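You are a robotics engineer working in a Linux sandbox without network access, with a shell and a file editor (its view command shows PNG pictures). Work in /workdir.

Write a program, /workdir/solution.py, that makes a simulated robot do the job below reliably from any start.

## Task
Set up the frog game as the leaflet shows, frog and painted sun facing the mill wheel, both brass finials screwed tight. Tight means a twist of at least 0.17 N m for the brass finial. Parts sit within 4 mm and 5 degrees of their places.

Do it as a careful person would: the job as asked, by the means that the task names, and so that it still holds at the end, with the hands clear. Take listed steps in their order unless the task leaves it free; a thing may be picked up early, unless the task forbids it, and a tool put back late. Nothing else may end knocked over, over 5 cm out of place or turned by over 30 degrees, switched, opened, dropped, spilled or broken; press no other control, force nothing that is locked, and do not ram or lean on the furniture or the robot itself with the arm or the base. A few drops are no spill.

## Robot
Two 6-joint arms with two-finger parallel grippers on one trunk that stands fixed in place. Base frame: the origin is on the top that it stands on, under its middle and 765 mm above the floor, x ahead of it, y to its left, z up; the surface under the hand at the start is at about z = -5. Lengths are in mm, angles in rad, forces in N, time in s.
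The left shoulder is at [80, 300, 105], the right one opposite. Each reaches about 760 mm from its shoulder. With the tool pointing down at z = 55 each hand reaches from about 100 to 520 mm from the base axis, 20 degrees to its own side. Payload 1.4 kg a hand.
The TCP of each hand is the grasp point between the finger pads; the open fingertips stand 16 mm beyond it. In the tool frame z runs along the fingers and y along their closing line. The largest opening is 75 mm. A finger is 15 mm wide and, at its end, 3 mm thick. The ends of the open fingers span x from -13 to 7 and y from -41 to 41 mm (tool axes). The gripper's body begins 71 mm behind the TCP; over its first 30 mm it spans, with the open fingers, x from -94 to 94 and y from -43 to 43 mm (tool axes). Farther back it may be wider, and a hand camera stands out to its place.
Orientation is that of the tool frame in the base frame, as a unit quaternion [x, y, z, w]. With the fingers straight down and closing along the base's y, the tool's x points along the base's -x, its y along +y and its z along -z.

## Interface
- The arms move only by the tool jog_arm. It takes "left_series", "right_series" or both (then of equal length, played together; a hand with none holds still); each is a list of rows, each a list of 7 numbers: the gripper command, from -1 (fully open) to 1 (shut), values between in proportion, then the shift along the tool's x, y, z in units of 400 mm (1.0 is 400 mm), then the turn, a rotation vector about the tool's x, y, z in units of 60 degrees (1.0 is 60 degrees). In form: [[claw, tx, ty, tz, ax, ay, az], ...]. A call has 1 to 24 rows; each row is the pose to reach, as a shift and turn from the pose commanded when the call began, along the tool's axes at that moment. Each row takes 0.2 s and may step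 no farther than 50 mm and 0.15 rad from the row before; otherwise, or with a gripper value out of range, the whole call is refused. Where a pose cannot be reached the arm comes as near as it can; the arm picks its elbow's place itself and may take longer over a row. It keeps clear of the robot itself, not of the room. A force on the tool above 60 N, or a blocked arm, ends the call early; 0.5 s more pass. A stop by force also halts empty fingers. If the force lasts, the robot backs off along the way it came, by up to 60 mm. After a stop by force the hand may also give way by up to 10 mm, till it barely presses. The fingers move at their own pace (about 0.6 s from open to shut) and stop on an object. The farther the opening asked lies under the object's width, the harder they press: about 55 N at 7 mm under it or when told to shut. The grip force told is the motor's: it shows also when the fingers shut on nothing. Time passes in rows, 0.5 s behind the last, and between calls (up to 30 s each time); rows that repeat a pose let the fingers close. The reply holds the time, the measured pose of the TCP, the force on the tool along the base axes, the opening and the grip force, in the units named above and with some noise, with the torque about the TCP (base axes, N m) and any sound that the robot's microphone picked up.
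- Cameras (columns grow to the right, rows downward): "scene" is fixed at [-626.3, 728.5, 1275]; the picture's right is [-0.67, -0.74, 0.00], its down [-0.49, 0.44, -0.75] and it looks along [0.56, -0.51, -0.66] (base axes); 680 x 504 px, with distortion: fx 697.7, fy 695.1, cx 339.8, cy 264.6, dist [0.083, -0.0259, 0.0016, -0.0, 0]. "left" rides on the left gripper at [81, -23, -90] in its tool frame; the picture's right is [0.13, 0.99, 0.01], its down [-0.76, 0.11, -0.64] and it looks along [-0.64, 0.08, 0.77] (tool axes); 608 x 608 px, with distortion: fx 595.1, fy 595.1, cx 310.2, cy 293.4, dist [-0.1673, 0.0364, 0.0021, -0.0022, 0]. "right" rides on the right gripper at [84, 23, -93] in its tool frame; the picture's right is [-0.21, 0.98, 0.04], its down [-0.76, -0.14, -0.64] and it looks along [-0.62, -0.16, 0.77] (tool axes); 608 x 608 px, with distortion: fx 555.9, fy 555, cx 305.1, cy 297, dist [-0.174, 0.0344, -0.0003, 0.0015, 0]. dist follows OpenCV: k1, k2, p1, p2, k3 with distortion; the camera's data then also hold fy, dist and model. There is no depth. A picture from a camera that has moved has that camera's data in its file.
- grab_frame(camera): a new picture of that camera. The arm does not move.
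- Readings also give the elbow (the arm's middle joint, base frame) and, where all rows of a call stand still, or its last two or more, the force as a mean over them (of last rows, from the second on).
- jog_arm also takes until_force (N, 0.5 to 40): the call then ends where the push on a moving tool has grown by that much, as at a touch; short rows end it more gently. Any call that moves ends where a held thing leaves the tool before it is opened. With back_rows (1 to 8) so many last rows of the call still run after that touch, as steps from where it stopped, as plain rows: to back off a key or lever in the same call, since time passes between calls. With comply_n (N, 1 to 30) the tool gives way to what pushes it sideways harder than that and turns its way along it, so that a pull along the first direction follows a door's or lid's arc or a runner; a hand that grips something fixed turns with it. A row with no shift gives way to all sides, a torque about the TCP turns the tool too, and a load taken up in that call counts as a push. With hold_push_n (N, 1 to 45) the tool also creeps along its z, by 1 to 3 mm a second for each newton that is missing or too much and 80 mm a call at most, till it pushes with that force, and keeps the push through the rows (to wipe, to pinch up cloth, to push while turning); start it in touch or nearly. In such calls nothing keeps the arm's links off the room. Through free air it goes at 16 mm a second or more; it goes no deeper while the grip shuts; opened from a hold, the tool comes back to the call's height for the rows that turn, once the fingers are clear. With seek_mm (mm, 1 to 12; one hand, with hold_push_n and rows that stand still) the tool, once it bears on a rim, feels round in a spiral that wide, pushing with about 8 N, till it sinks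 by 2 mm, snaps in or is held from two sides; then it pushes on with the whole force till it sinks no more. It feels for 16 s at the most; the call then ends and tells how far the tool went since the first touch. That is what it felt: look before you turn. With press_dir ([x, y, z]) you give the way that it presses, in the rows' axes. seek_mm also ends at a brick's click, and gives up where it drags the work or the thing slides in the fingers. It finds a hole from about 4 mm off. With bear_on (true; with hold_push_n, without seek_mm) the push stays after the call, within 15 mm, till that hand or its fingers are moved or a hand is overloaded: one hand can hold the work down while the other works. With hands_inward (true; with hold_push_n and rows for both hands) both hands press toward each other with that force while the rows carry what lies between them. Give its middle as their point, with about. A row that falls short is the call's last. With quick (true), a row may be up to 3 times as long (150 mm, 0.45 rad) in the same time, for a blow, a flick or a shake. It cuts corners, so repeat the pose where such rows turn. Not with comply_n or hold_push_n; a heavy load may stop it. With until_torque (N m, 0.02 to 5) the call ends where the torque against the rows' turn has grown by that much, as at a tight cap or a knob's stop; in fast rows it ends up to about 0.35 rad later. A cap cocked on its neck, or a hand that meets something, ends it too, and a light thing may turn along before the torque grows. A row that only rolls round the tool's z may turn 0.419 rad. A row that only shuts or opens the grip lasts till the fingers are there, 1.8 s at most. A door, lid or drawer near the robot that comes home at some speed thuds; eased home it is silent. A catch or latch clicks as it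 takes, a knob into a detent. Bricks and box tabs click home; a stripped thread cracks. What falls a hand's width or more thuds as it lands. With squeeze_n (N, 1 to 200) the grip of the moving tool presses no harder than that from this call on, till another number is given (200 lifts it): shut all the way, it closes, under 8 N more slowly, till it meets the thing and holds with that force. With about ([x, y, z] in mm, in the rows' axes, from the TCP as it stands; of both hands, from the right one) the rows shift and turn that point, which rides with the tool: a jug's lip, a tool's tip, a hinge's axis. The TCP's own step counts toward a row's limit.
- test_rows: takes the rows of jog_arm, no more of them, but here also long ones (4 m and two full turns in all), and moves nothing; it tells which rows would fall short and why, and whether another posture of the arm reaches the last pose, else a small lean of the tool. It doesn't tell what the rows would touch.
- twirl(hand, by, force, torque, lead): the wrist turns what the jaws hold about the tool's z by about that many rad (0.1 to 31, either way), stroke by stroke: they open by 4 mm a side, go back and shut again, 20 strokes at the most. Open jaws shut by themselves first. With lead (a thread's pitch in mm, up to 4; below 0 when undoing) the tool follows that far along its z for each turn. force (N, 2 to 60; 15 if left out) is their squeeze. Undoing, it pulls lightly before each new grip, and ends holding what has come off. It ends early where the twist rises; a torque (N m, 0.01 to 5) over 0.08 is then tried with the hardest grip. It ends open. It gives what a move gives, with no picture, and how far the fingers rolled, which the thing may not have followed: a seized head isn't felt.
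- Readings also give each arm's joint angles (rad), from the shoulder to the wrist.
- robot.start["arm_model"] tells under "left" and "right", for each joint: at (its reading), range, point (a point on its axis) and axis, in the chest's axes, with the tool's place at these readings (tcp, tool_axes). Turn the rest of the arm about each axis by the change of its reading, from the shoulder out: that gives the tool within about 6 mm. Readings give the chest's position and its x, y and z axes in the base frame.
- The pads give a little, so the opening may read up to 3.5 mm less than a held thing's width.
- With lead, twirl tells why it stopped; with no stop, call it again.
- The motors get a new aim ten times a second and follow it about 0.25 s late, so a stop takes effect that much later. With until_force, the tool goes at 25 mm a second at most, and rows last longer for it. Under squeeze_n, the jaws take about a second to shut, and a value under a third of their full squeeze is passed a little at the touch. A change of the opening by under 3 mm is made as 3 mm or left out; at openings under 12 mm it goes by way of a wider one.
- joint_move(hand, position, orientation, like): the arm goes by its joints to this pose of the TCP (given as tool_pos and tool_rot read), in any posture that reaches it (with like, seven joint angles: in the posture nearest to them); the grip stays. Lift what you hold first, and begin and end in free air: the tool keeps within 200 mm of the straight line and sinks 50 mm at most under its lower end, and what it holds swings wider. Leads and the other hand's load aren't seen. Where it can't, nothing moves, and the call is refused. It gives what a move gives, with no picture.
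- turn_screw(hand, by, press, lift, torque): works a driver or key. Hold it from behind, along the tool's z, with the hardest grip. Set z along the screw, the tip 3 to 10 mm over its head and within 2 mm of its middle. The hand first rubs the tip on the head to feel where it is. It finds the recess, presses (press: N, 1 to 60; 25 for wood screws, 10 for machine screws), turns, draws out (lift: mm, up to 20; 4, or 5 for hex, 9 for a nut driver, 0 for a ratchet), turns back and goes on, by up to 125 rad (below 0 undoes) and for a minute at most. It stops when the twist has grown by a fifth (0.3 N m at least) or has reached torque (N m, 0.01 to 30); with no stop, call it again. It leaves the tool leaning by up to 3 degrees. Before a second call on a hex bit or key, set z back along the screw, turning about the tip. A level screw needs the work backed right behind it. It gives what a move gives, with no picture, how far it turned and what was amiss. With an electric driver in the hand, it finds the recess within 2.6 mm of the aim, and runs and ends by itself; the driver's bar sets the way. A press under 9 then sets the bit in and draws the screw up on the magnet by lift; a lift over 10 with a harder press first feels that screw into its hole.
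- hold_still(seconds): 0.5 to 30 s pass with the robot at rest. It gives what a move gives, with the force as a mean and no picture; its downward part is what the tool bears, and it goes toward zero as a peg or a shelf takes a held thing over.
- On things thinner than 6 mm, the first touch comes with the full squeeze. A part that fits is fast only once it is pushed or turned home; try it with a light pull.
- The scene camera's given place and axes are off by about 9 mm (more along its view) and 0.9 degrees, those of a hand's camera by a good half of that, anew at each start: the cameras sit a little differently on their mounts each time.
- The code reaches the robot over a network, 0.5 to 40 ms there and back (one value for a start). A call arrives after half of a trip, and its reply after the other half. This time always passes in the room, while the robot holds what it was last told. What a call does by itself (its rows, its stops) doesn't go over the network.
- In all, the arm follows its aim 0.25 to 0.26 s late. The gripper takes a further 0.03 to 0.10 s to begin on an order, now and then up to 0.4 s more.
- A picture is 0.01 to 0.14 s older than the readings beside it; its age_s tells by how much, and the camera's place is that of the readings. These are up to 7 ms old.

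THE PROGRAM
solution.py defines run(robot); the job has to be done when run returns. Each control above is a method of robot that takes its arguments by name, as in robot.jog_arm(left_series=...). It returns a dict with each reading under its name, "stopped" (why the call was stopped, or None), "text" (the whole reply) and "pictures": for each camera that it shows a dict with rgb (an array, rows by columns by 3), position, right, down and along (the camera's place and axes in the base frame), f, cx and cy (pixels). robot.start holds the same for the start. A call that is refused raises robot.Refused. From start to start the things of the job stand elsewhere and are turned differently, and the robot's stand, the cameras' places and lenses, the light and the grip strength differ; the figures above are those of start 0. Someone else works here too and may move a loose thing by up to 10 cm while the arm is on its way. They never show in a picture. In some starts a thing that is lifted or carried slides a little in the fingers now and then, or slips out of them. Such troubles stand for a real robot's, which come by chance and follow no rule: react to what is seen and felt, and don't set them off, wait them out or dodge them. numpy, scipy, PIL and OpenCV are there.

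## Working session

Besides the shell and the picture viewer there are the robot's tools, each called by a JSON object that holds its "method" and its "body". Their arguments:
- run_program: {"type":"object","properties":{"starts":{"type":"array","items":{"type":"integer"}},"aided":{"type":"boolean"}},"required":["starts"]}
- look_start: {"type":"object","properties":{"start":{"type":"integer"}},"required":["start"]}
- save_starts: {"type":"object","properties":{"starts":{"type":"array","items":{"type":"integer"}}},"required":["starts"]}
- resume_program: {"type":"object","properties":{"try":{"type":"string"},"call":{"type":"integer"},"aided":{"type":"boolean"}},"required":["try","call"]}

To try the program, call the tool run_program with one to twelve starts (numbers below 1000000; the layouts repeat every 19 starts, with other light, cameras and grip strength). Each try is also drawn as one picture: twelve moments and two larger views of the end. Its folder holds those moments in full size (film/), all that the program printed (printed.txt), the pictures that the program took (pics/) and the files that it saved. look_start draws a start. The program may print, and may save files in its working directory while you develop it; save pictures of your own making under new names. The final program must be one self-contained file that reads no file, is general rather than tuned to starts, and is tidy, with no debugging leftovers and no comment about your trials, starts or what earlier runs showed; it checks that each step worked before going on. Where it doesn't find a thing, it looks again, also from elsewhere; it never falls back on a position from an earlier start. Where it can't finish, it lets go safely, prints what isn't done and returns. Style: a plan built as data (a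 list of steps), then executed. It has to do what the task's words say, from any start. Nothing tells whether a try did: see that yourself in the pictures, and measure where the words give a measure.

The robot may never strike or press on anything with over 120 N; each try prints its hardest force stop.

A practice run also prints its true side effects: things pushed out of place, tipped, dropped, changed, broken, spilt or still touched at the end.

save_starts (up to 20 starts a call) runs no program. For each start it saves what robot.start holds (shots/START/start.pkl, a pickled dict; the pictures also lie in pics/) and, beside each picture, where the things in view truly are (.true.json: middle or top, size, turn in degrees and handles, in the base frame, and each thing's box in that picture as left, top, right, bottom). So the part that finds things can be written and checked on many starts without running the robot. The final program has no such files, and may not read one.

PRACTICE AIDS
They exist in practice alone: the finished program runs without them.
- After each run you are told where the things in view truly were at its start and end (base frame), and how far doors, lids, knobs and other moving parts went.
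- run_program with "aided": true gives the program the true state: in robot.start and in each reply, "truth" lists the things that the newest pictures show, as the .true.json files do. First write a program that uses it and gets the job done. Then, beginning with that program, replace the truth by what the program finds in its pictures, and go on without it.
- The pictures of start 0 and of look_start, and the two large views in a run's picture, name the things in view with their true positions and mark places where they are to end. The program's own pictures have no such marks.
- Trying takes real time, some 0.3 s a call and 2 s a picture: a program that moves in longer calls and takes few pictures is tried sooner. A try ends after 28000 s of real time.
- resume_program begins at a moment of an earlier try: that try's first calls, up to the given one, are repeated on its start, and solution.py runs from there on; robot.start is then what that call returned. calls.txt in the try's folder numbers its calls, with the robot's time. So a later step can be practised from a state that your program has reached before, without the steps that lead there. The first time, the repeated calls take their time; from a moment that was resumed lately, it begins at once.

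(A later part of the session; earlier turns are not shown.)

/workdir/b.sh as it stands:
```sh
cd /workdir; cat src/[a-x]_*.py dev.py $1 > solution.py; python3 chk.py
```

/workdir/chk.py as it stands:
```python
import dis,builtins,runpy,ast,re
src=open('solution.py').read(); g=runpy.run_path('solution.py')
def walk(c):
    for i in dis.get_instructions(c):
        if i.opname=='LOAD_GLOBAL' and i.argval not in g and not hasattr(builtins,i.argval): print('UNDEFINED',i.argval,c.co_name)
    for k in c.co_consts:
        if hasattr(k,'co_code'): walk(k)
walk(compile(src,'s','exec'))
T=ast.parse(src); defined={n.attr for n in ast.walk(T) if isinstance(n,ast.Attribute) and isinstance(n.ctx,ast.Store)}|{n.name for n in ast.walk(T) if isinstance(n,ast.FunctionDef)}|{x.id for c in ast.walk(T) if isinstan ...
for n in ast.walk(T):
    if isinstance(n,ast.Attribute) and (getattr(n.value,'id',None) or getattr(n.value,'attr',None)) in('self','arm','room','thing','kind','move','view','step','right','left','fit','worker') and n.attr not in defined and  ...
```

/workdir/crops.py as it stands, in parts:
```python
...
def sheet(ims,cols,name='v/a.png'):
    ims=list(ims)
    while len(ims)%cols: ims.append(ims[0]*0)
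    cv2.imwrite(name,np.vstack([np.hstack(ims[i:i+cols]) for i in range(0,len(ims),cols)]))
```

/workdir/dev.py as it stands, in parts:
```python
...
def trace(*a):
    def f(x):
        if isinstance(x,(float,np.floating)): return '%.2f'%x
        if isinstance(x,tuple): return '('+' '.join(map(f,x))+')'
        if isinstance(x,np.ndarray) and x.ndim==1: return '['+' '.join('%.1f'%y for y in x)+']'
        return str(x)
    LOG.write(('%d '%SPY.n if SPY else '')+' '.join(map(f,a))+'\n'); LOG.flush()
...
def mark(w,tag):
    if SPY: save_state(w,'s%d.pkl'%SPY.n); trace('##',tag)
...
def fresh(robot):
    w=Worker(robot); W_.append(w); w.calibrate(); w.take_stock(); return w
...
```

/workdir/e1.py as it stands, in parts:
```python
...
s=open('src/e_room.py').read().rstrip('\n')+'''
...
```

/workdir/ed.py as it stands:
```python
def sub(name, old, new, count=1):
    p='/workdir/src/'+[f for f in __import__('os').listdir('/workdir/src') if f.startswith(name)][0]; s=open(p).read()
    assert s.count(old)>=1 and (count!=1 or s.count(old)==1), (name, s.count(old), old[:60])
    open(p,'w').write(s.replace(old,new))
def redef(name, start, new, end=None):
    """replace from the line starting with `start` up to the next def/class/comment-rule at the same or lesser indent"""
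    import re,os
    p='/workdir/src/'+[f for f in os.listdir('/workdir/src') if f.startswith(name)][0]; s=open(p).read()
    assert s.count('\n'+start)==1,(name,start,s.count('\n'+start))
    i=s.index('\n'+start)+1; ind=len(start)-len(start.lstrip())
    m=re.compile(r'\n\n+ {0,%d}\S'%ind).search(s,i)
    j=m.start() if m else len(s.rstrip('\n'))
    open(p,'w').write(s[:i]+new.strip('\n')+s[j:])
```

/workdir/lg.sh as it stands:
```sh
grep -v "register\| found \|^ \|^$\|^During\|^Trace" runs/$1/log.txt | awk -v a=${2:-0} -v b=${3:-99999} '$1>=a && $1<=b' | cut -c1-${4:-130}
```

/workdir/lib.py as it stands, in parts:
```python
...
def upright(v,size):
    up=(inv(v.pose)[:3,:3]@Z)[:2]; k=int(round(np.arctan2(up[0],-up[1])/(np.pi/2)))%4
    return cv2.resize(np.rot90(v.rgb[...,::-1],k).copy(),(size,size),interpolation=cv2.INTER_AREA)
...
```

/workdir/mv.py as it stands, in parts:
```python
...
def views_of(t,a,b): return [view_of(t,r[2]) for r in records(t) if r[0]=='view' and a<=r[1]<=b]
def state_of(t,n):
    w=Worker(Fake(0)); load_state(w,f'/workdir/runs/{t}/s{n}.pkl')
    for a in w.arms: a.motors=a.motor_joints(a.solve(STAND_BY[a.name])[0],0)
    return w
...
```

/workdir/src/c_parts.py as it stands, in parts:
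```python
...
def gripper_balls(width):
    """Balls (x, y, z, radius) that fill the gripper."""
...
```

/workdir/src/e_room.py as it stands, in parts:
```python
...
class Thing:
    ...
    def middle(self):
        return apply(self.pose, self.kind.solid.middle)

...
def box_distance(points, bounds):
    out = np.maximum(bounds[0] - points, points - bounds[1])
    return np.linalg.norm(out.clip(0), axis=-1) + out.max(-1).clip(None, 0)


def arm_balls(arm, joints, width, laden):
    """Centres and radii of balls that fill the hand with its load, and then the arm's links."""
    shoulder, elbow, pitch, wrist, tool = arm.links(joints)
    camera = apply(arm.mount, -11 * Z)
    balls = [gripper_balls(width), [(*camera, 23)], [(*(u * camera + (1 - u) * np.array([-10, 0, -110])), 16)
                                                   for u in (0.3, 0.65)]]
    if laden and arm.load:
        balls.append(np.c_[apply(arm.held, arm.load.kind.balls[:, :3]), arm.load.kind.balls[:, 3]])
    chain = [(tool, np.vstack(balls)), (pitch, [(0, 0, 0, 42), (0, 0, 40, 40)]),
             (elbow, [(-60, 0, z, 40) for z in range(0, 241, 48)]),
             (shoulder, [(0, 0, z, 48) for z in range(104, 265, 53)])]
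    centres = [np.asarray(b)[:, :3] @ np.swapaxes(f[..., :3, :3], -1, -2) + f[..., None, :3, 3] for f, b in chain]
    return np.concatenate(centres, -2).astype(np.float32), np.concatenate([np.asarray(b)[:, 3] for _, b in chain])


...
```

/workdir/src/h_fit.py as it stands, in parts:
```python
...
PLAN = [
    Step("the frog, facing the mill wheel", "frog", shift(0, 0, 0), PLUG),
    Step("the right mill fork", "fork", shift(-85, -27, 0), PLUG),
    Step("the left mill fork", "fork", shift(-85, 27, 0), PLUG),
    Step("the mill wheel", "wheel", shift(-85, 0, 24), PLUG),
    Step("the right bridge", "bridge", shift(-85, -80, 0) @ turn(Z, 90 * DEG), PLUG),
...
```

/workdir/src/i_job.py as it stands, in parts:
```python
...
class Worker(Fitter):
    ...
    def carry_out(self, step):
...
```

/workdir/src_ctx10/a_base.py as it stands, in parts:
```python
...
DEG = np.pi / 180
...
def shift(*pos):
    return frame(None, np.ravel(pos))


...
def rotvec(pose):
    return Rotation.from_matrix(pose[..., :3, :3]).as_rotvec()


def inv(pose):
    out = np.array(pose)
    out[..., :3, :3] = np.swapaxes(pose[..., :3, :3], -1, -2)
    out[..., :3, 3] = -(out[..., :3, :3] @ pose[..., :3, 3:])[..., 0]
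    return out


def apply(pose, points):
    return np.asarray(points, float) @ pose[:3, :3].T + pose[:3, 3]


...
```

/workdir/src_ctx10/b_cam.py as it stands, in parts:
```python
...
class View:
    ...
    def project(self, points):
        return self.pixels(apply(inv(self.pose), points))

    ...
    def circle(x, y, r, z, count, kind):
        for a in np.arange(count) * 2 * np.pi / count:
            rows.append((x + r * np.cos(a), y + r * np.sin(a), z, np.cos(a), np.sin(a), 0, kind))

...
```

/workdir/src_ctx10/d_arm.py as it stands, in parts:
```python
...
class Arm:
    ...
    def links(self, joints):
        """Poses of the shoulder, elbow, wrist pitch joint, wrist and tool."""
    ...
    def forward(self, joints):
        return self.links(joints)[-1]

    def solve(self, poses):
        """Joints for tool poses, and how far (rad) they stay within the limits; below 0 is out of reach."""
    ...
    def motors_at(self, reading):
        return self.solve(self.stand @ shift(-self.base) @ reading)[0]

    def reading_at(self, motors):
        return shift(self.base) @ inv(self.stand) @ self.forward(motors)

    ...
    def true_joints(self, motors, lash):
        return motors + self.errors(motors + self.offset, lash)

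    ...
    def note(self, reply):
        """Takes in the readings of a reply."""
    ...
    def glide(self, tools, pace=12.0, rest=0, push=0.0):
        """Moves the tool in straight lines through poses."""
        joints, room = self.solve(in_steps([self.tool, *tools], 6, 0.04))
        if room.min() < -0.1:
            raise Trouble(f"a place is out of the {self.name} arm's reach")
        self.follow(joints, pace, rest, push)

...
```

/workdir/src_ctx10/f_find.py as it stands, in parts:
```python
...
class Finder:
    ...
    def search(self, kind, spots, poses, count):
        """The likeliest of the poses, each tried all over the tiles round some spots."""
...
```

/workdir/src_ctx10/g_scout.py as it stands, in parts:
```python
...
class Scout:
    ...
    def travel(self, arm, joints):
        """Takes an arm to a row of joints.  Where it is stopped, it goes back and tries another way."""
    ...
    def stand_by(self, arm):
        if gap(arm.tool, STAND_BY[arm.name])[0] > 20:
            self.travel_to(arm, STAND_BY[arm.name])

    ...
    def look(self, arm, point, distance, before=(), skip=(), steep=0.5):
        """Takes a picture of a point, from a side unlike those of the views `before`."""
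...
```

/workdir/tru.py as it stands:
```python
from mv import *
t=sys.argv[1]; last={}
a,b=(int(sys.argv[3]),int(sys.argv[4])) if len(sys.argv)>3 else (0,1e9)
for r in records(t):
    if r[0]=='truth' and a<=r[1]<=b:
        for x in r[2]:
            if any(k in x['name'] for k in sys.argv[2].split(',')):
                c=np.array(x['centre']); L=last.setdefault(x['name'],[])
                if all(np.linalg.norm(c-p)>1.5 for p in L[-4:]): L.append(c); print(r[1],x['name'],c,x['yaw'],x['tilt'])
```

```bash
cd /workdir; for d in runs/0[0-3]*; do rm -rf $d/pics $d/film; done; du -sh runs; sh lg.sh 051_start80 405 560 230 | grep -v "locate\|hover\|lift\|weight\|cabinet" | head -50; echo; sh lg.sh 051_start90 150 260 130 | grep -v "locate\|hover\|lift\|weight\|cabinet"; echo; sh lg.sh 051_start76 345 505 130 | grep -v "hover\|lift\|weight\|cabinet" | sed -n '1,8p;/^49/p'
```

```text
6.1G	runs
425   dip [0.3 -0.7 -6.6]
427   lowered 1 [0.9 -0.3 -0.8] [0.2 -0.5 -0.1]
430 ! None ["right hand out of reach, approached as far as the arm can: row 3 (row 3: the arm would meet the robot's body; short by 13.0 mm and 0.0 rad)"]
432  sits bridge l 0.36 28 True [0.2 -0.2 0.1] [-0.2 -0.0 0.3]
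435 ! None ["right hand out of reach, approached as far as the arm can: row 1 (row 1: the arm would meet the robot's body; short by 44.0 mm and 0.035 rad)"]
435 DEAD END right [-0.7 -1.0 2.8 0.4 -0.4 -0.3] [-0.1 -0.5 1.8 1.4 -0.2 1.6]
437 ! None ["right hand out of reach, approached as far as the arm can: row 1 (row 1: the arm would meet the robot's body; short by 23.0 mm and 0.14 rad)"]
437 DEAD END right [-0.7 -1.0 2.8 0.4 -0.4 -0.3] [-0.7 -0.5 2.2 1.1 -0.7 0.8]
439 ! None ["right hand out of reach, approached as far as the arm can: row 1 (row 1: the arm would meet the robot's body; short by 43.0 mm and 0.017 rad)"]
439 DEAD END right [-0.7 -1.0 2.8 0.4 -0.4 -0.3] [-0.2 -0.5 2.1 1.1 -0.2 1.1]
441 ! None ["right hand out of reach, approached as far as the arm can: row 1 (row 1: the arm would meet the robot's body; short by 45.0 mm and 0.017 rad)"]
441 DEAD END right [-0.6 -1.0 2.8 0.4 -0.4 -0.3] [-0.4 -0.3 2.0 1.2 -0.4 0.7]
443 ! None ["right hand out of reach, approached as far as the arm can: row 1 (row 1: the arm would meet the robot's body; short by 44.0 mm and 0.035 rad)"]
443 DEAD END right [-0.6 -1.0 2.8 0.4 -0.5 -0.3] [-0.7 -0.2 2.0 1.3 -0.7 0.4]
445 ! None ["right hand out of reach, approached as far as the arm can: row 1 (row 1: the arm would meet the robot's body; short by 46.0 mm and 0.017 rad)"]
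445 DEAD END right [-0.6 -1.0 2.8 0.4 -0.4 -0.3] [-0.5 -0.2 1.9 1.3 -0.5 0.3]
446 TROUBLE the right arm finds no place to look from
447 ! None ["right hand out of reach, approached as far as the arm can: row 1 (row 1: the arm would meet the robot's body; short by 39.0 mm and 0.122 rad)"]
447 DEAD END right [-0.6 -1.0 2.8 0.4 -0.4 -0.3] [-0.1 -0.5 1.8 1.4 -0.2 1.6]
449 ! None ["right hand out of reach, approached as far as the arm can: row 1 (row 1: the arm would meet the robot's body; short by 45.0 mm and 0.087 rad)"]
449 DEAD END right [-0.6 -1.0 2.8 0.4 -0.4 -0.3] [-0.7 -0.5 2.2 1.1 -0.7 0.8]
451 ! None ["right hand out of reach, approached as far as the arm can: row 1 (row 1: the arm would meet the robot's body; short by 33.0 mm and 0.14 rad)"]
451 DEAD END right [-0.6 -1.0 2.8 0.4 -0.4 -0.3] [-0.2 -0.5 2.1 1.1 -0.2 1.1]
453 ! None ["right hand out of reach, approached as far as the arm can: row 1 (row 1: the arm would meet the robot's body; short by 11.0 mm and 0.052 rad)"]
453 DEAD END right [-0.6 -1.0 2.8 0.4 -0.4 -0.3] [-0.4 -0.3 2.0 1.2 -0.4 0.7]
466  examine bridge 0.75 446.78 (0.43 0.01) 0.36
466 ## step 5 bridge
473  examine bridge 0.77 698.25 (1.78 0.01) 2.64
473  move 1 0.66 0 the left bridge
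477  take bridge 16 0.76 173.60 [-0.9 -0.4 1.2]
479   shut 15.60 [2.1 0.9 1.3]
481 ## held
508   dip [0.5 0.0 -4.7]
510   lowered 1 [0.4 -0.3 0.8] [0.0 -0.6 0.0]
515  sits bridge rl 0.68 293 True [-0.6 0.3 -0.2] [0.2 -0.1 0.1]
515 ## step 6 post
524  examine post 0.80 1524.28 (0.54 0.01) 1.83
524  move 3 0.69 0 the right post
527  take post 26 0.87 374.46 [-0.6 1.2 0.7]
529   shut 25.50 [-0.0 0.2 0.7]
531 ## held
552   dip [0.5 0.1 -1.7]
553   shaken [-0.0 0.2 -4.8]

153 survey 20 833 [156.0 9.0 5.0 4.0]
153 ## step 0 frog
160  examine frog 0.60 1349.91 (1.41 0.01) 2.86
160  move None 11.99 1.20 the frog, facing the mill wheel
164  take frog 55 0.68 448.46 [-0.4 0.6 -1.0]
166   shut 65.40 [0.4 0.4 0.2]
169 TROUBLE the fingers missed the frog
176  examine frog 0.58 1403.17 (1.36 0.02) 1.48
176  move None 13.32 0 the frog, facing the mill wheel
179  take frog 55 0.53 427.88 [1.1 -1.0 -0.6]
181   shut 56.20 [-0.2 1.1 -0.6]
189   set down [1.5 -2.5 0.6]
199  examine frog 0.61 1341.12 (2.35 0.08) 1.65
199  move None 6.75 3.15 the frog, facing the mill wheel
204  take frog 44 0.64 430.27 [0.3 -1.8 -0.8]
205 ! None ['the right forearm leant on something, up to 15 N']
205   shut 67.30 [12.9 18.7 -19.2]
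206 ! None ['the right forearm leant on something, up to 13 N']
208 TROUBLE the fingers missed the frog
216  examine frog 0.61 1448.82 (5.82 0.06) 1.76
216  move None 6.91 0 the frog, facing the mill wheel
220  take frog 55 0.65 465.83 [0.9 0.6 -1.2]
222   shut 56.20 [0.2 0.9 0.0]
230   set down [1.0 2.9 1.7]
240  examine frog 0.62 1416.69 (1.24 0.01) 0.69
240  move 0 0.76 0 the frog, facing the mill wheel
243  take frog 44 0.68 463.23 [-0.1 0.3 -0.3]
245   shut 45.60 [-0.5 0.3 -0.2]
247 ## held

345  sits fork rl 0.70 243 True [-0.4 -0.2 -0.1] [-0.3 0.1 0.3]
345 ## step 3 wheel
355  examine wheel 0.46 844.46 (3.66 0.05) 1.40
355  move 17 0.63 0 the mill wheel
359  take wheel 31 0.10 265.86 [-2.3 2.3 -1.9]
359 TROUBLE the wheel has moved
366  examine wheel 0.09 859.36 (6.04 0.12) 2.56
366 LOST the wheel is not where it was
499    locate 3 [0.1, 0.1, 1.5] 0.45 576 [-0.1 -0.8 -0.7] [0.6 -1.7 0.1] 1.68
499    locate 8 [0.1, 0.1, 1.5] 0.65 549 [-0.2 2.5 0.3] [-10.9 -1.5 22.8] 1.09
499 AGAIN the bridge has slid in the fingers
```

```bash
cd /workdir; grep -h "leant\|ramm" runs/*/log.txt | cut -c1-100 | sort | uniq | head; grep -l "leant" runs/*/log.txt; grep -c "meet the robot" runs/*/log.txt | grep -v ":0"; grep "DEAD END" runs/0[0-4]*/log.txt | cut -c1-150 | head -8; python3 - <<'E'
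from t60 import *
t='051_start90'; w=state_of(t,153); R=w.right; cab=w.cabinet.pose
v=views_of(t,204,204)[0]; q=R.true_joints(v.joints,v.lash); T=R.forward(q); q2=R.solve(T@shift(0,0,36))[0]
print(q,q2,T[:3,3],cab[:3,3])
for qq in (q,q2):
    print([f[:3,3].round() for f in R.links(qq)])
E
python3 mv.py 051_start90 370 v199-204; cp v/a.png v/b.png; ls runs/050_start71/film | head -3
```

```text
205 ! None ['the right forearm leant on something, up to 15 N']
206 ! None ['the right forearm leant on something, up to 13 N']
runs/051_start90/log.txt
runs/023_start0/log.txt:3
runs/050_start67/log.txt:2
runs/050_start71/log.txt:3
runs/051_start80/log.txt:11
runs/043_start26/log.txt:650 DEAD END right [0.7 0.2 1.8 1.1 0.4 -0.9] [0.7 0.3 1.7 1.2 0.5 -0.9]
[ 0.63 -0.17  2.4   1.19 -0.41  1.71] [ 0.71 -0.15  2.52  1.01 -0.43  1.79] [ 121.29 -122.68   60.97] [ 364.06 -345.59   61.34]
[array([  75., -288.,  106.]), array([  35., -314.,  365.]), array([ 222., -178.,  265.]), array([ 207., -190.,  194.]), array([ 121., -123.,   61.])]
[array([  74., -287.,  106.]), array([  41., -311.,  366.]), array([ 204., -172.,  234.]), array([ 192., -184.,  162.]), array([ 106., -116.,   29.])]
00_0s.png
01_41s.png
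02_70s.png
```

View /workdir/start0/pics/000_scene.png

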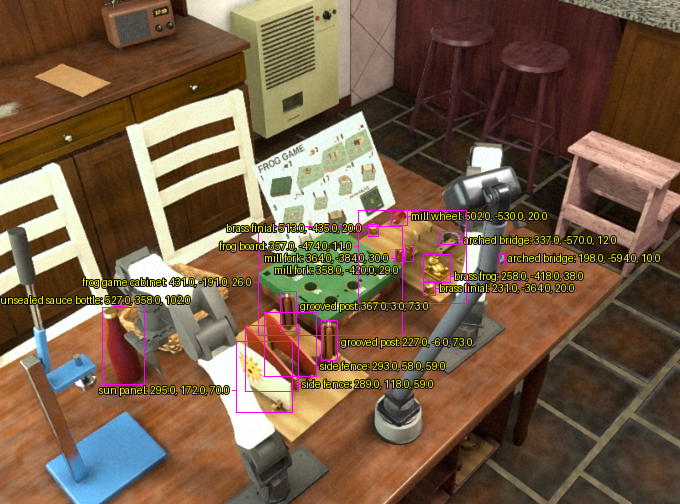

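```bash
cd /workdir; python3 - <<'E'
from t60 import *
t='051_start90'; w=state_of(t,153); R=w.right; cab=w.cabinet.pose; room=w.room
v=views_of(t,204,204)[0]; q=R.true_joints(v.joints,v.lash); T=R.forward(q); print(T.round(2))
for d in (0,17,36):
    q2=R.solve(T@shift(0,0,d))[0]; P,r=arm_balls(R,q2[None],67,False); P=P[0]
    out=[]
    for th in room.things:
        D=np.min([box_distance(apply(inv(th.pose),P),b) for b in th.kind.bounds],0)-r
        if D.min()<45: out.append((th.kind.name,int(D.min()),int(D.argmin())-len(r),P[D.argmin()].round(),r[D.argmin()].round()))
    for k,(pose,b) in enumerate(room.zones):
        D=box_distance(apply(inv(pose),P),b)-r
        if D.min()<45: out.append(('zone',k,int(D.min()),P[D.argmin()].round(),r[D.argmin()].round()))
    print(d,*out,sep='\n  '); print('  cam',P[-15].round())
print([(t.kind.name,t.middle.round()) for t in room.things if t.kind.name in('post','fence','rack')])
E
grep -A1 "^20[4-7] " runs/051_start90/log.txt | grep -v "^--" | cut -c1-140 | head; grep "DEAD\|meet the" runs/050_start71/log.txt | cut -c1-190
```

```text
[[  -0.35    0.84   -0.42  121.29]
 [   0.87    0.45    0.17 -122.68]
 [   0.34   -0.31   -0.89   60.97]
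 [   0.      0.      0.      1.  ]]
0
  ('cabinet', 33, -31, array([ 220., -188.,   71.], dtype=float32), np.float64(13.0))
  ('rack', 30, -93, array([ 146., -108.,   36.], dtype=float32), np.float64(2.0))
  ('post', 6, -23, array([ 215., -153.,  107.], dtype=float32), np.float64(18.0))
  cam [140. -52. 183.]
17
  ('cabinet', 33, -27, array([ 219., -178.,   81.], dtype=float32), np.float64(18.0))
  ('rack', 20, -79, array([ 146., -113.,   27.], dtype=float32), np.float64(2.0))
  ('post', 10, -23, array([ 208., -150.,   92.], dtype=float32), np.float64(18.0))
  cam [133. -49. 168.]
36
  ('cabinet', 38, -27, array([ 211., -175.,   64.], dtype=float32), np.float64(18.0))
  ('rack', 9, -61, array([ 150., -122.,   18.], dtype=float32), np.float64(3.0))
  ('post', 17, -23, array([ 200., -147.,   75.], dtype=float32), np.float64(18.0))
  ('zone', 5, 42, array([  92., -165.,   48.], dtype=float32), np.float64(5.0))
  cam [125. -45. 151.]
[('rack', array([335., -53.,  18.])), ('post', array([ 249., -128.,   77.])), ('post', array([ 387., -155.,   78.])), ('fence', array([329., -83.,  64.])), ('fence', array([341., -24.,  64.]))]
204  take frog 44 0.64 430.27 [0.3 -1.8 -0.8]
205 ! None ['the right forearm leant on something, up to 15 N']
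205   shut 67.30 [12.9 18.7 -19.2]
206 ! None ['the right forearm leant on something, up to 13 N']
208 TROUBLE the fingers missed the frog
190 ! None ["right hand out of reach, approached as far as the arm can: row 2 (row 2: the arm would meet the robot's body; short by 10.0 mm and 0.0 rad)"]
193 ! None ["right hand out of reach, approached as far as the arm can: row 2 (row 2: the arm would meet the robot's body; short by 12.0 mm and 0.0 rad)"]
194 ! None ["right hand out of reach, approached as far as the arm can: row 1 (row 1: the arm would meet the robot's body; short by 22.0 mm and 0.105 rad)"]
194 DEAD END right [1.5 -1.1 2.8 0.7 0.0 -0.7] [1.3 -0.5 2.3 1.1 -0.1 -0.9]
```

View /workdir/v/b.png

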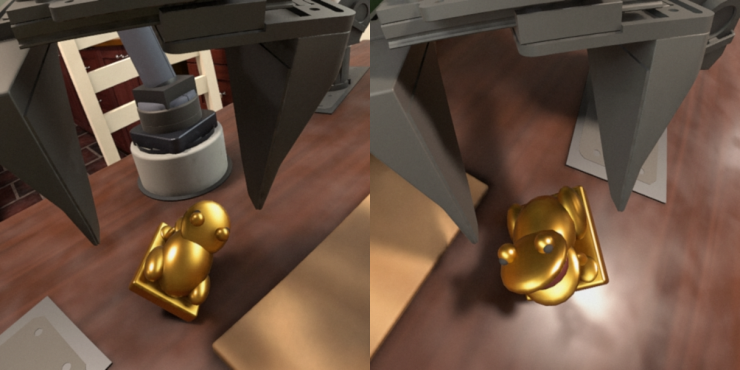

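```bash
cd /workdir; cat > ex18.py <<'E'
class Leant(BaseException): pass
def rows_for(arm,Q):
    o=inv(arm.commanded); S=[o@p for p in arm.reading_at(np.array(Q))]
    return [[-1.0,*map(float,s[:3,3]/400),*map(float,rotvec(s)/(60*DEG))] for s in S]
def main(robot):
    w=fresh(robot); R=w.right
    jog=robot.jog_arm; armed=[True]
    def watch(**k):
        r=jog(**k)
        if 'leant' in r['text'] and armed[0]:
            armed[0]=False; R.note(r); trace('LEANT',r['text']); raise Leant()
        return r
    robot.jog_arm=watch
    try: w.carry_out(PLAN[0])
    except Leant:
        trace('joints',str(R.joints),str(R.motors),str(R.motors_at(R.commanded))); mark(w,'leant'); V=[]
        for _ in range(4):
            try: V.append(w.look(w.left,apply(R.tool,(-44,0,-110)),330,V,steep=0.1))
            except Trouble as e: trace(e)
        R.commanded=R.read
        R.glide([shift(30,30,50)@R.tool])
    w.stand_by(w.left); w.stand_by(R)
    w.travel(R,np.array([0,-0.3,2.0,0.6,0,0.]))
    out=[]
    for yaw,wy,roll in ((0,0,0),(0.9,0,0),(0,0.7,0),(0,0,1.5)):
      for e in (2.0,2.3,2.6,2.8,3.0):
        for p in (-0.6,0,0.5,1.0,1.4):
            Q=[[yaw,s,e,p,wy,roll] for s in np.linspace(-0.3,-1.45,24)]
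            try: t=robot.robot.test_rows(right_series=rows_for(R,Q))['text']
            except Exception as x: t='EXC '+str(x)
            out.append((Q,t))
    pickle.dump(out,open('scan.pkl','wb'))
E
sh b.sh ex18.py
```

```text
ATTR? min 1331
ATTR? min 977
ATTR? clip 1332
```

{"method": "run_program", "body": {"starts": [90], "aided": true}}

```text
start 90: the program ran to its end; ended at 492 s after 320 calls; force stops 0; side effects: none; picture: runs/052_start90/film.png
truly, at the start (base frame, mm): frog game cabinet middle [357.0, -353.0, 30.0], turned -102.0 degrees; grooved post middle [247.0, -134.0, 77.0], turned 163.0 degrees; side fence middle [341.0, -32.0, 63.0], turned -102.0 degrees; mill fork middle [243.0, -522.0, 34.0], turned -102.0 degrees; arched bridge middle [15.0, -672.0, 12.0], turned -35.0 degrees; grooved post middle [384.0, -164.0, 77.0], turned 164.0 degrees; side fence middle [328.0, -90.0, 63.0], turned -102.0 degrees; mill fork middle [254.0, -563.0, 33.0], turned 67.0 degrees; arched bridge middle [148.0, -713.0, 16.0], turned 145.0 degrees; sun panel middle [354.0, 27.0, 76.0], turned -12.0 degrees; mill wheel middle [280.0, -620.0, 23.0], turned -154.0 degrees; brass frog middle [-7.0, -485.0, 20.0], turned 167.0 degrees; brass finial middle [381.0, -557.0, 24.0], turned -134.0 degrees; brass finial middle [275.0, -690.0, 24.0], turned -53.0 degrees; crown capper middle [456.0, 348.0, 184.0], turned -12.0 degrees; capper bell middle [452.0, 333.0, 264.0], slid to -0.0 (shut 0.0, open 20.0)
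truly, at the end (base frame, mm): frog game cabinet middle [357.0, -353.0, 30.0], turned -102.0 degrees; grooved post middle [245.0, -118.0, 77.0], turned 167.0 degrees; side fence middle [342.0, -19.0, 63.0], turned -104.0 degrees; mill fork middle [243.0, -522.0, 34.0], turned -102.0 degrees; arched bridge middle [15.0, -672.0, 12.0], turned -35.0 degrees; grooved post middle [381.0, -153.0, 77.0], turned 162.0 degrees; side fence middle [327.0, -78.0, 63.0], turned -104.0 degrees; mill fork middle [254.0, -563.0, 33.0], turned 67.0 degrees; arched bridge middle [148.0, -713.0, 16.0], turned 145.0 degrees; sun panel middle [357.0, 39.0, 76.0], turned -14.0 degrees; mill wheel middle [280.0, -620.0, 23.0], turned -154.0 degrees; brass frog middle [106.0, -110.0, 28.0], turned -157.0 degrees; brass finial middle [381.0, -557.0, 24.0], turned -134.0 degrees; brass finial middle [275.0, -690.0, 24.0], turned -53.0 degrees; fence board middle [335.0, -48.0, 18.0], turned -104.0 degrees; bread roll middle [638.0, -190.0, 30.0]
truly, parts that move: capper bell slides from 0 (shut) to 20 (open) mm: -0 at the start, -0 to -0 on the way, -0 at the end
```

```bash
cd /workdir; grep -A24 "LEANT" runs/052_start90/log.txt | grep -v "left_\|chest" | cut -c1-220; python3 tru.py 052_start90 "fence board"; python3 - <<'E'
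import pickle,re,numpy as np
O=pickle.load(open('runs/052_start90/scan.pkl','rb'))
print(O[17][1][:700])
E
python3 mv.py 052_start90 500 v205-230
```

```text
203 LEANT time_s: 451.1
right_tool_pos: [124.3, -102.1, 46.1]
right_tool_rot: [0.534, 0.809, -0.003, -0.244]
right_wrist_force: [3.3, -4.4, 11.6]
right_mean force: [3.47, -4.7, 11.28]
right_ft_torque: [0.25, -0.15, 0.02]
right_width: 67.3
right_gripper_force: 0.4
right_joint angles: [0.682, -0.173, 0.0, 2.466, 1.016, 1.107, 1.81]
right_elbow: [40.1, -316.2, 365.1]
right joints allow a turn about the tool's z of: [0.175, -4.189]
the right forearm leant on something, up to 16 N
203 joints [ 0.7  -0.16  2.47  0.99 -0.47  1.78] [ 0.68 -0.17  2.47  1.02 -0.47  1.81] [ 0.62 -0.16  2.4   1.21 -0.41  1.73]
203 ## leant
9 fence board [335. -61.  18.] -102.0 0
206 fence board [334. -58.  18.] -103.0 0
right hand would fall short: row 1, 2, 3, 4, 5, 6, 7, 8, 9, 10, 11, 12, 13, 14, 15, 16, 17, 18, 19, 20, 21, 22, 23, 24 (row 1: the arm would meet the robot's body; short by 140.0 mm and 0.297 rad; no clear posture reaches the last pose from here; it does with the tool turned by [-0.175, -0.052, -0.489] rad about the base axes)
```

View /workdir/v/a.png

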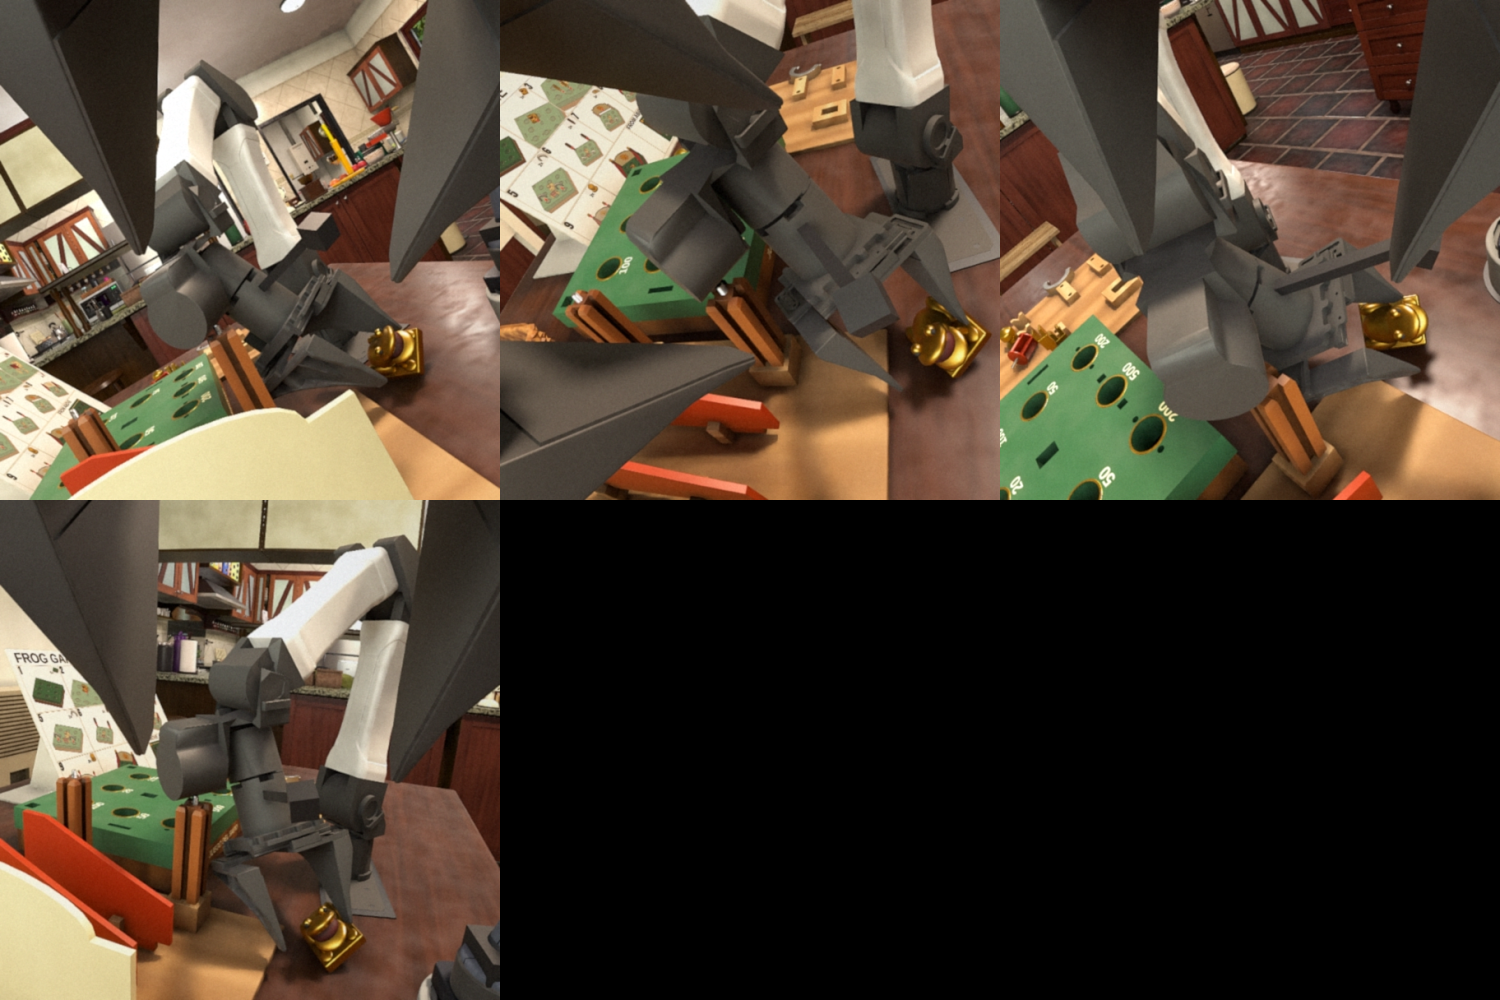

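```bash
cd /workdir; python3 - <<'E'
import pickle,re,numpy as np
O=pickle.load(open('runs/052_start90/scan.pkl','rb'))
for k,(Q,t) in enumerate(O):
    m=re.search(r'short: row ([\d, ]+)',t); bad=[int(x) for x in m.group(1).replace(',',' ').split()] if m else []
    if k%25==0: print('\n',Q[0][0],Q[0][4:])
    if k%5==0: print(Q[0][2],end=' ')
    print(''.join('x' if i+1 in bad else '.' for i in range(24)) if not t.startswith('EXC') else t[:24],end=' ' if k%5<4 else '\n')
E
```

```text
 0 [0, 0]
2.0 ................xxxxxxxx .................xxxxxxx ..................xxxxxx ..................xxxxxx ................xxxxxxxx
2.3 ....................xxxx .....................xxx ......................xx ......................xx xxxxxxxxxxxxxxxxxxxxxxxx
2.6 ........................ ........................ ..xxxxxxxxxxxxxxxxxxxxxx xxxxxxxxxxxxxxxxxxxxxxxx xxxxxxxxxxxxxxxxxxxxxxxx
2.8 ........................ ........................ xxxxxxxxxxxxxxxxxxxxxxxx xxxxxxxxxxxxxxxxxxxxxxxx xxxxxxxxxxxxxxxxxxxxxxxx
3.0 ........................ xxxx.................... xxxxxxxxxxxxxxxxxxxxxxxx xxxxxxxxxxxxxxxxxxxxxxxx xxxxxxxxxxxxxxxxxxxxxxxx

 0.9 [0, 0]
2.0 ................x....... ........................ ........................ ........................ ........................
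2.3 ........................ ........................ ........................ ........................ xxxxxxxxxxxxxxxxxxxxxxxx
2.6 ........................ ........................ xxxxxxxxxxxxxxxxxxxxxxxx xxxxxxxxxxxxxxxxxxxxxxxx xxxxxxxxxxxxxxxxxxxxxxxx
2.8 ........................ xxxxxxxxxxxxxxxxxxxxxxxx xxxxxxxxxxxxxxxxxxxxxxxx xxxxxxxxxxxxxxxxxxxxxxxx xxxxxxxxxxxxxxxxxxxxxxxx
3.0 ........................ xxxxxxxxxxxxxxxxxxxxxxxx xxxxxxxxxxxxxxxxxxxxxxxx xxxxxxxxxxxxxxxxxxxxxxxx xxxxxxxxxxxxxxxxxxxxxxxx

 0 [0.7, 0]
2.0 ...............xxxxxxxxx .................xxxxxxx .................xxxxxxx .................xxxxxxx ............xxxxxxxxxxxx
2.3 ..................xxxxxx .....................xxx .....................xxx .....................xxx xxxxxxxxxxxxxxxxxxxxxxxx
2.6 .......................x ........................ ........................ xxxxxxxxxxxxxxxxxxxxxxxx xxxxxxxxxxxxxxxxxxxxxxxx
2.8 ........................ ........................ xxxxxxxxxxxxxxxxxxxxxxxx xxxxxxxxxxxxxxxxxxxxxxxx xxxxxxxxxxxxxxxxxxxxxxxx
3.0 ........................ xxx..................... xxxxxxxxxxxxxxxxxxxxxxxx xxxxxxxxxxxxxxxxxxxxxxxx xxxxxxxxxxxxxxxxxxxxxxxx

 0 [0, 1.5]
2.0 ..................xxxxxx .................xxxxxxx ..................xxxxxx ..................xxxxxx ...............xxxxxxxxx
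2.3 ....................xxxx .....................xxx ......................xx .....................xxx ...................xxxxx
2.6 ........................ ........................ ........................ ........................ xxxxxxxxxxxxxxxxxxxxxxxx
2.8 ........................ ........................ ........................ xxxxxxxxxxxxxxxxxxxxxxxx xxxxxxxxxxxxxxxxxxxxxxxx
3.0 ........................ ........................ xxxxxxxxxxxxxxxxxxxxxxxx xxxxxxxxxxxxxxxxxxxxxxxx xxxxxxxxxxxxxxxxxxxxxxxx
```

```bash
cd /workdir; cat > t73.py <<'E'
from t60 import *
t='052_start90'; w=state_of(t,203); R=w.right; q=np.array([0.70,-0.16,2.47,0.99,-0.47,1.78]); q=R.true_joints(np.array([0.682,-0.173,2.466,1.016,1.107-np.pi/2,1.81]),0)
ims=[]
for v in views_of(t,205,230):
    P,r=arm_balls(R,q[None],67,False); P=P[0]; im=v.rgb.copy(); im=np.clip(im*1.5,0,255).astype(np.uint8)
    for p,rr in zip(P,r):
        if rr>20:
            uv=v.project(p[None])[0]; d=np.linalg.norm(p-v.pose[:3,3]); cv2.circle(im,tuple(int(x) for x in uv),int(v.focal[0]*rr/d),(0,255,0),1)
    v.rgb=im; ims.append(upright(v,608))
sheet(ims,2)
E
python3 - <<'E'
from ed import *
sub('e_','(pitch, [(0, 0, 0, 42), (0, 0, 40, 40)])','(pitch, [(-68, 0, 74, 38), (-40, 0, 66, 38), (0, 0, 0, 42), (0, 0, 40, 40)])')
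E
python3 t73.py; cat > t74.py <<'E'
from t60 import *
import re
w=state_of('052_start90',203); R=w.right; R.stand=shift(R.base); R.mount=R.told_mount
O=pickle.load(open('runs/052_start90/scan.pkl','rb')); D=[]
def feats(q):
    sh,el,pi,wr,T=R.links(np.array(q)); cam=apply(inv(sh)@T@R.mount,-11*Z); tip=apply(inv(sh)@T,gripper_balls(75)[:,:3]); rr=gripper_balls(75)[:,3]
    seg=lambda p: np.linalg.norm(p-p[...,2:].clip(0,264)*Z,axis=-1)
    col=lambda p: np.linalg.norm(p-p[...,2:].clip(-105,0)*Z,axis=-1)
    return np.array([seg(cam),col(apply(sh,cam)-R.base),(seg(tip)-rr).min(),(col(apply(sh,tip)-R.base)-rr).min()]),cam
for Q,t in O:
    m=re.search(r'short: row ([\d, ]+)',t); bad=[int(x) for x in m.group(1).replace(',',' ').split()] if m else []
    f,cam=feats(Q[0]); D.append((f[:2].min(),1 in bad,len(bad),Q[0],f.round(),cam.round()))
for d in sorted(D,key=lambda d:d[0]):
    if 70<d[0]<135 or d[0]>135 and d[1]: print(*d[1:])
for q in ([-0.1,-1.1,2.8,0.4,0,-0.1],[1.5,-1.1,2.8,0.7,0,-0.7],[-0.7,-1.0,2.8,0.4,-0.4,-0.3],[-0.43,-1.06,2.98,0.03,-0.34,-0.25],[0.72,-0.99,2.92,0.17,0.75,0.28]): print(q,*feats(q))
E
python3 t74.py | sed 's/np.float64//'
```

```text
False 3 [0, (-0.3), 2.3, 1.0, 0.7, 0] [ 75.  98. 147. 166.] [ 69. -30.  35.]
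True 24 [0.9, (-0.3), 2.6, 0.5, 0, 0] [ 79.  86. 148. 167.] [ 49.  15. -60.]
False 22 [0, (-0.3), 2.6, 0.5, 0, 0] [ 79.  86. 148. 167.] [ 49.  15. -60.]
False 0 [0, (-0.3), 2.6, 0.5, 0.7, 0] [ 79.  88. 148. 167.] [ 49. -30. -54.]
True 24 [0, (-0.3), 3.0, 1.4, 0.7, 0] [ 80. 128. -17.  -2.] [-74. -30. 117.]
True 24 [0, (-0.3), 3.0, 1.4, 0, 0] [ 81. 126. -30. -31.] [-80.  15. 115.]
True 24 [0.9, (-0.3), 3.0, 1.4, 0, 0] [ 81. 126. -30. -31.] [-80.  15. 115.]
False 0 [0.9, (-0.3), 2.0, 1.4, 0, 0] [ 84. 151. 142. 161.] [ 82.  15. 116.]
False 8 [0, (-0.3), 2.0, 1.4, 0, 0] [ 84. 151. 142. 161.] [ 82.  15. 116.]
True 24 [0, (-0.3), 3.0, 1.0, 0, 0] [100.  89.   6.   1.] [-99.  15.  41.]
True 24 [0.9, (-0.3), 3.0, 1.0, 0, 0] [100.  89.   6.   1.] [-99.  15.  41.]
False 12 [0, (-0.3), 2.0, 1.4, 0.7, 0] [ 89. 158. 152. 174.] [ 84. -30. 122.]
True 24 [0, (-0.3), 3.0, 1.0, 0.7, 0] [100.  90.   8.   0.] [-95. -30.  44.]
False 0 [0, (-0.3), 2.8, 0, 0.7, 0] [134. 113. 130. 150.] [  57.  -30. -118.]
False 0 [0, (-0.3), 2.8, 0, 0, 0] [137. 113. 130. 149.] [  59.   15. -123.]
True 24 [0.9, (-0.3), 2.8, 0, 0, 0] [137. 113. 130. 149.] [  59.   15. -123.]
True 24 [0, (-0.3), 3.0, 1.4, 0, 1.5] [141. 135. -30. -31.] [-37. 135. -18.]
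True 24 [0, (-0.3), 2.8, 1.4, 0, 1.5] [138. 142.  -9.  -2.] [ 20. 135. -20.]
True 24 [0, (-0.3), 3.0, 1.0, 0, 1.5] [150. 139.   6. -13.] [ -8. 135. -65.]
True 24 [0, (-0.3), 2.6, 1.4, 0, 1.5] [155. 166.  -2.   8.] [ 76. 135. -10.]
True 24 [0, (-0.3), 2.8, 1.0, 0, 1.5] [159. 164.  21.  12.] [ 58. 135. -60.]
True 24 [0, (-0.3), 3.0, 0.5, 0, 1.5] [177. 167.  45.  24.] [  50.  135. -102.]
[-0.1, -1.1, 2.8, 0.4, 0, -0.1] [ 77.84  87.26 102.55 114.7 ] [ -4.4    1.65 -77.69]
[1.5, -1.1, 2.8, 0.7, 0, -0.7] [85.23 88.15 61.18 80.66] [-15.5  -74.93 -37.53]
[-0.7, -1.0, 2.8, 0.4, -0.4, -0.3] [ 82.57  88.2  102.58 116.21] [ -2.31   2.12 -82.51]
[-0.43, -1.06, 2.98, 0.03, -0.34, -0.25] [127.04 122.45  81.37  97.05] [ -15.47    4.22 -126.03]
[0.72, -0.99, 2.92, 0.17, 0.75, 0.28] [125.1  122.24  87.66 103.41] [  -4.23   -6.61 -124.85]
```

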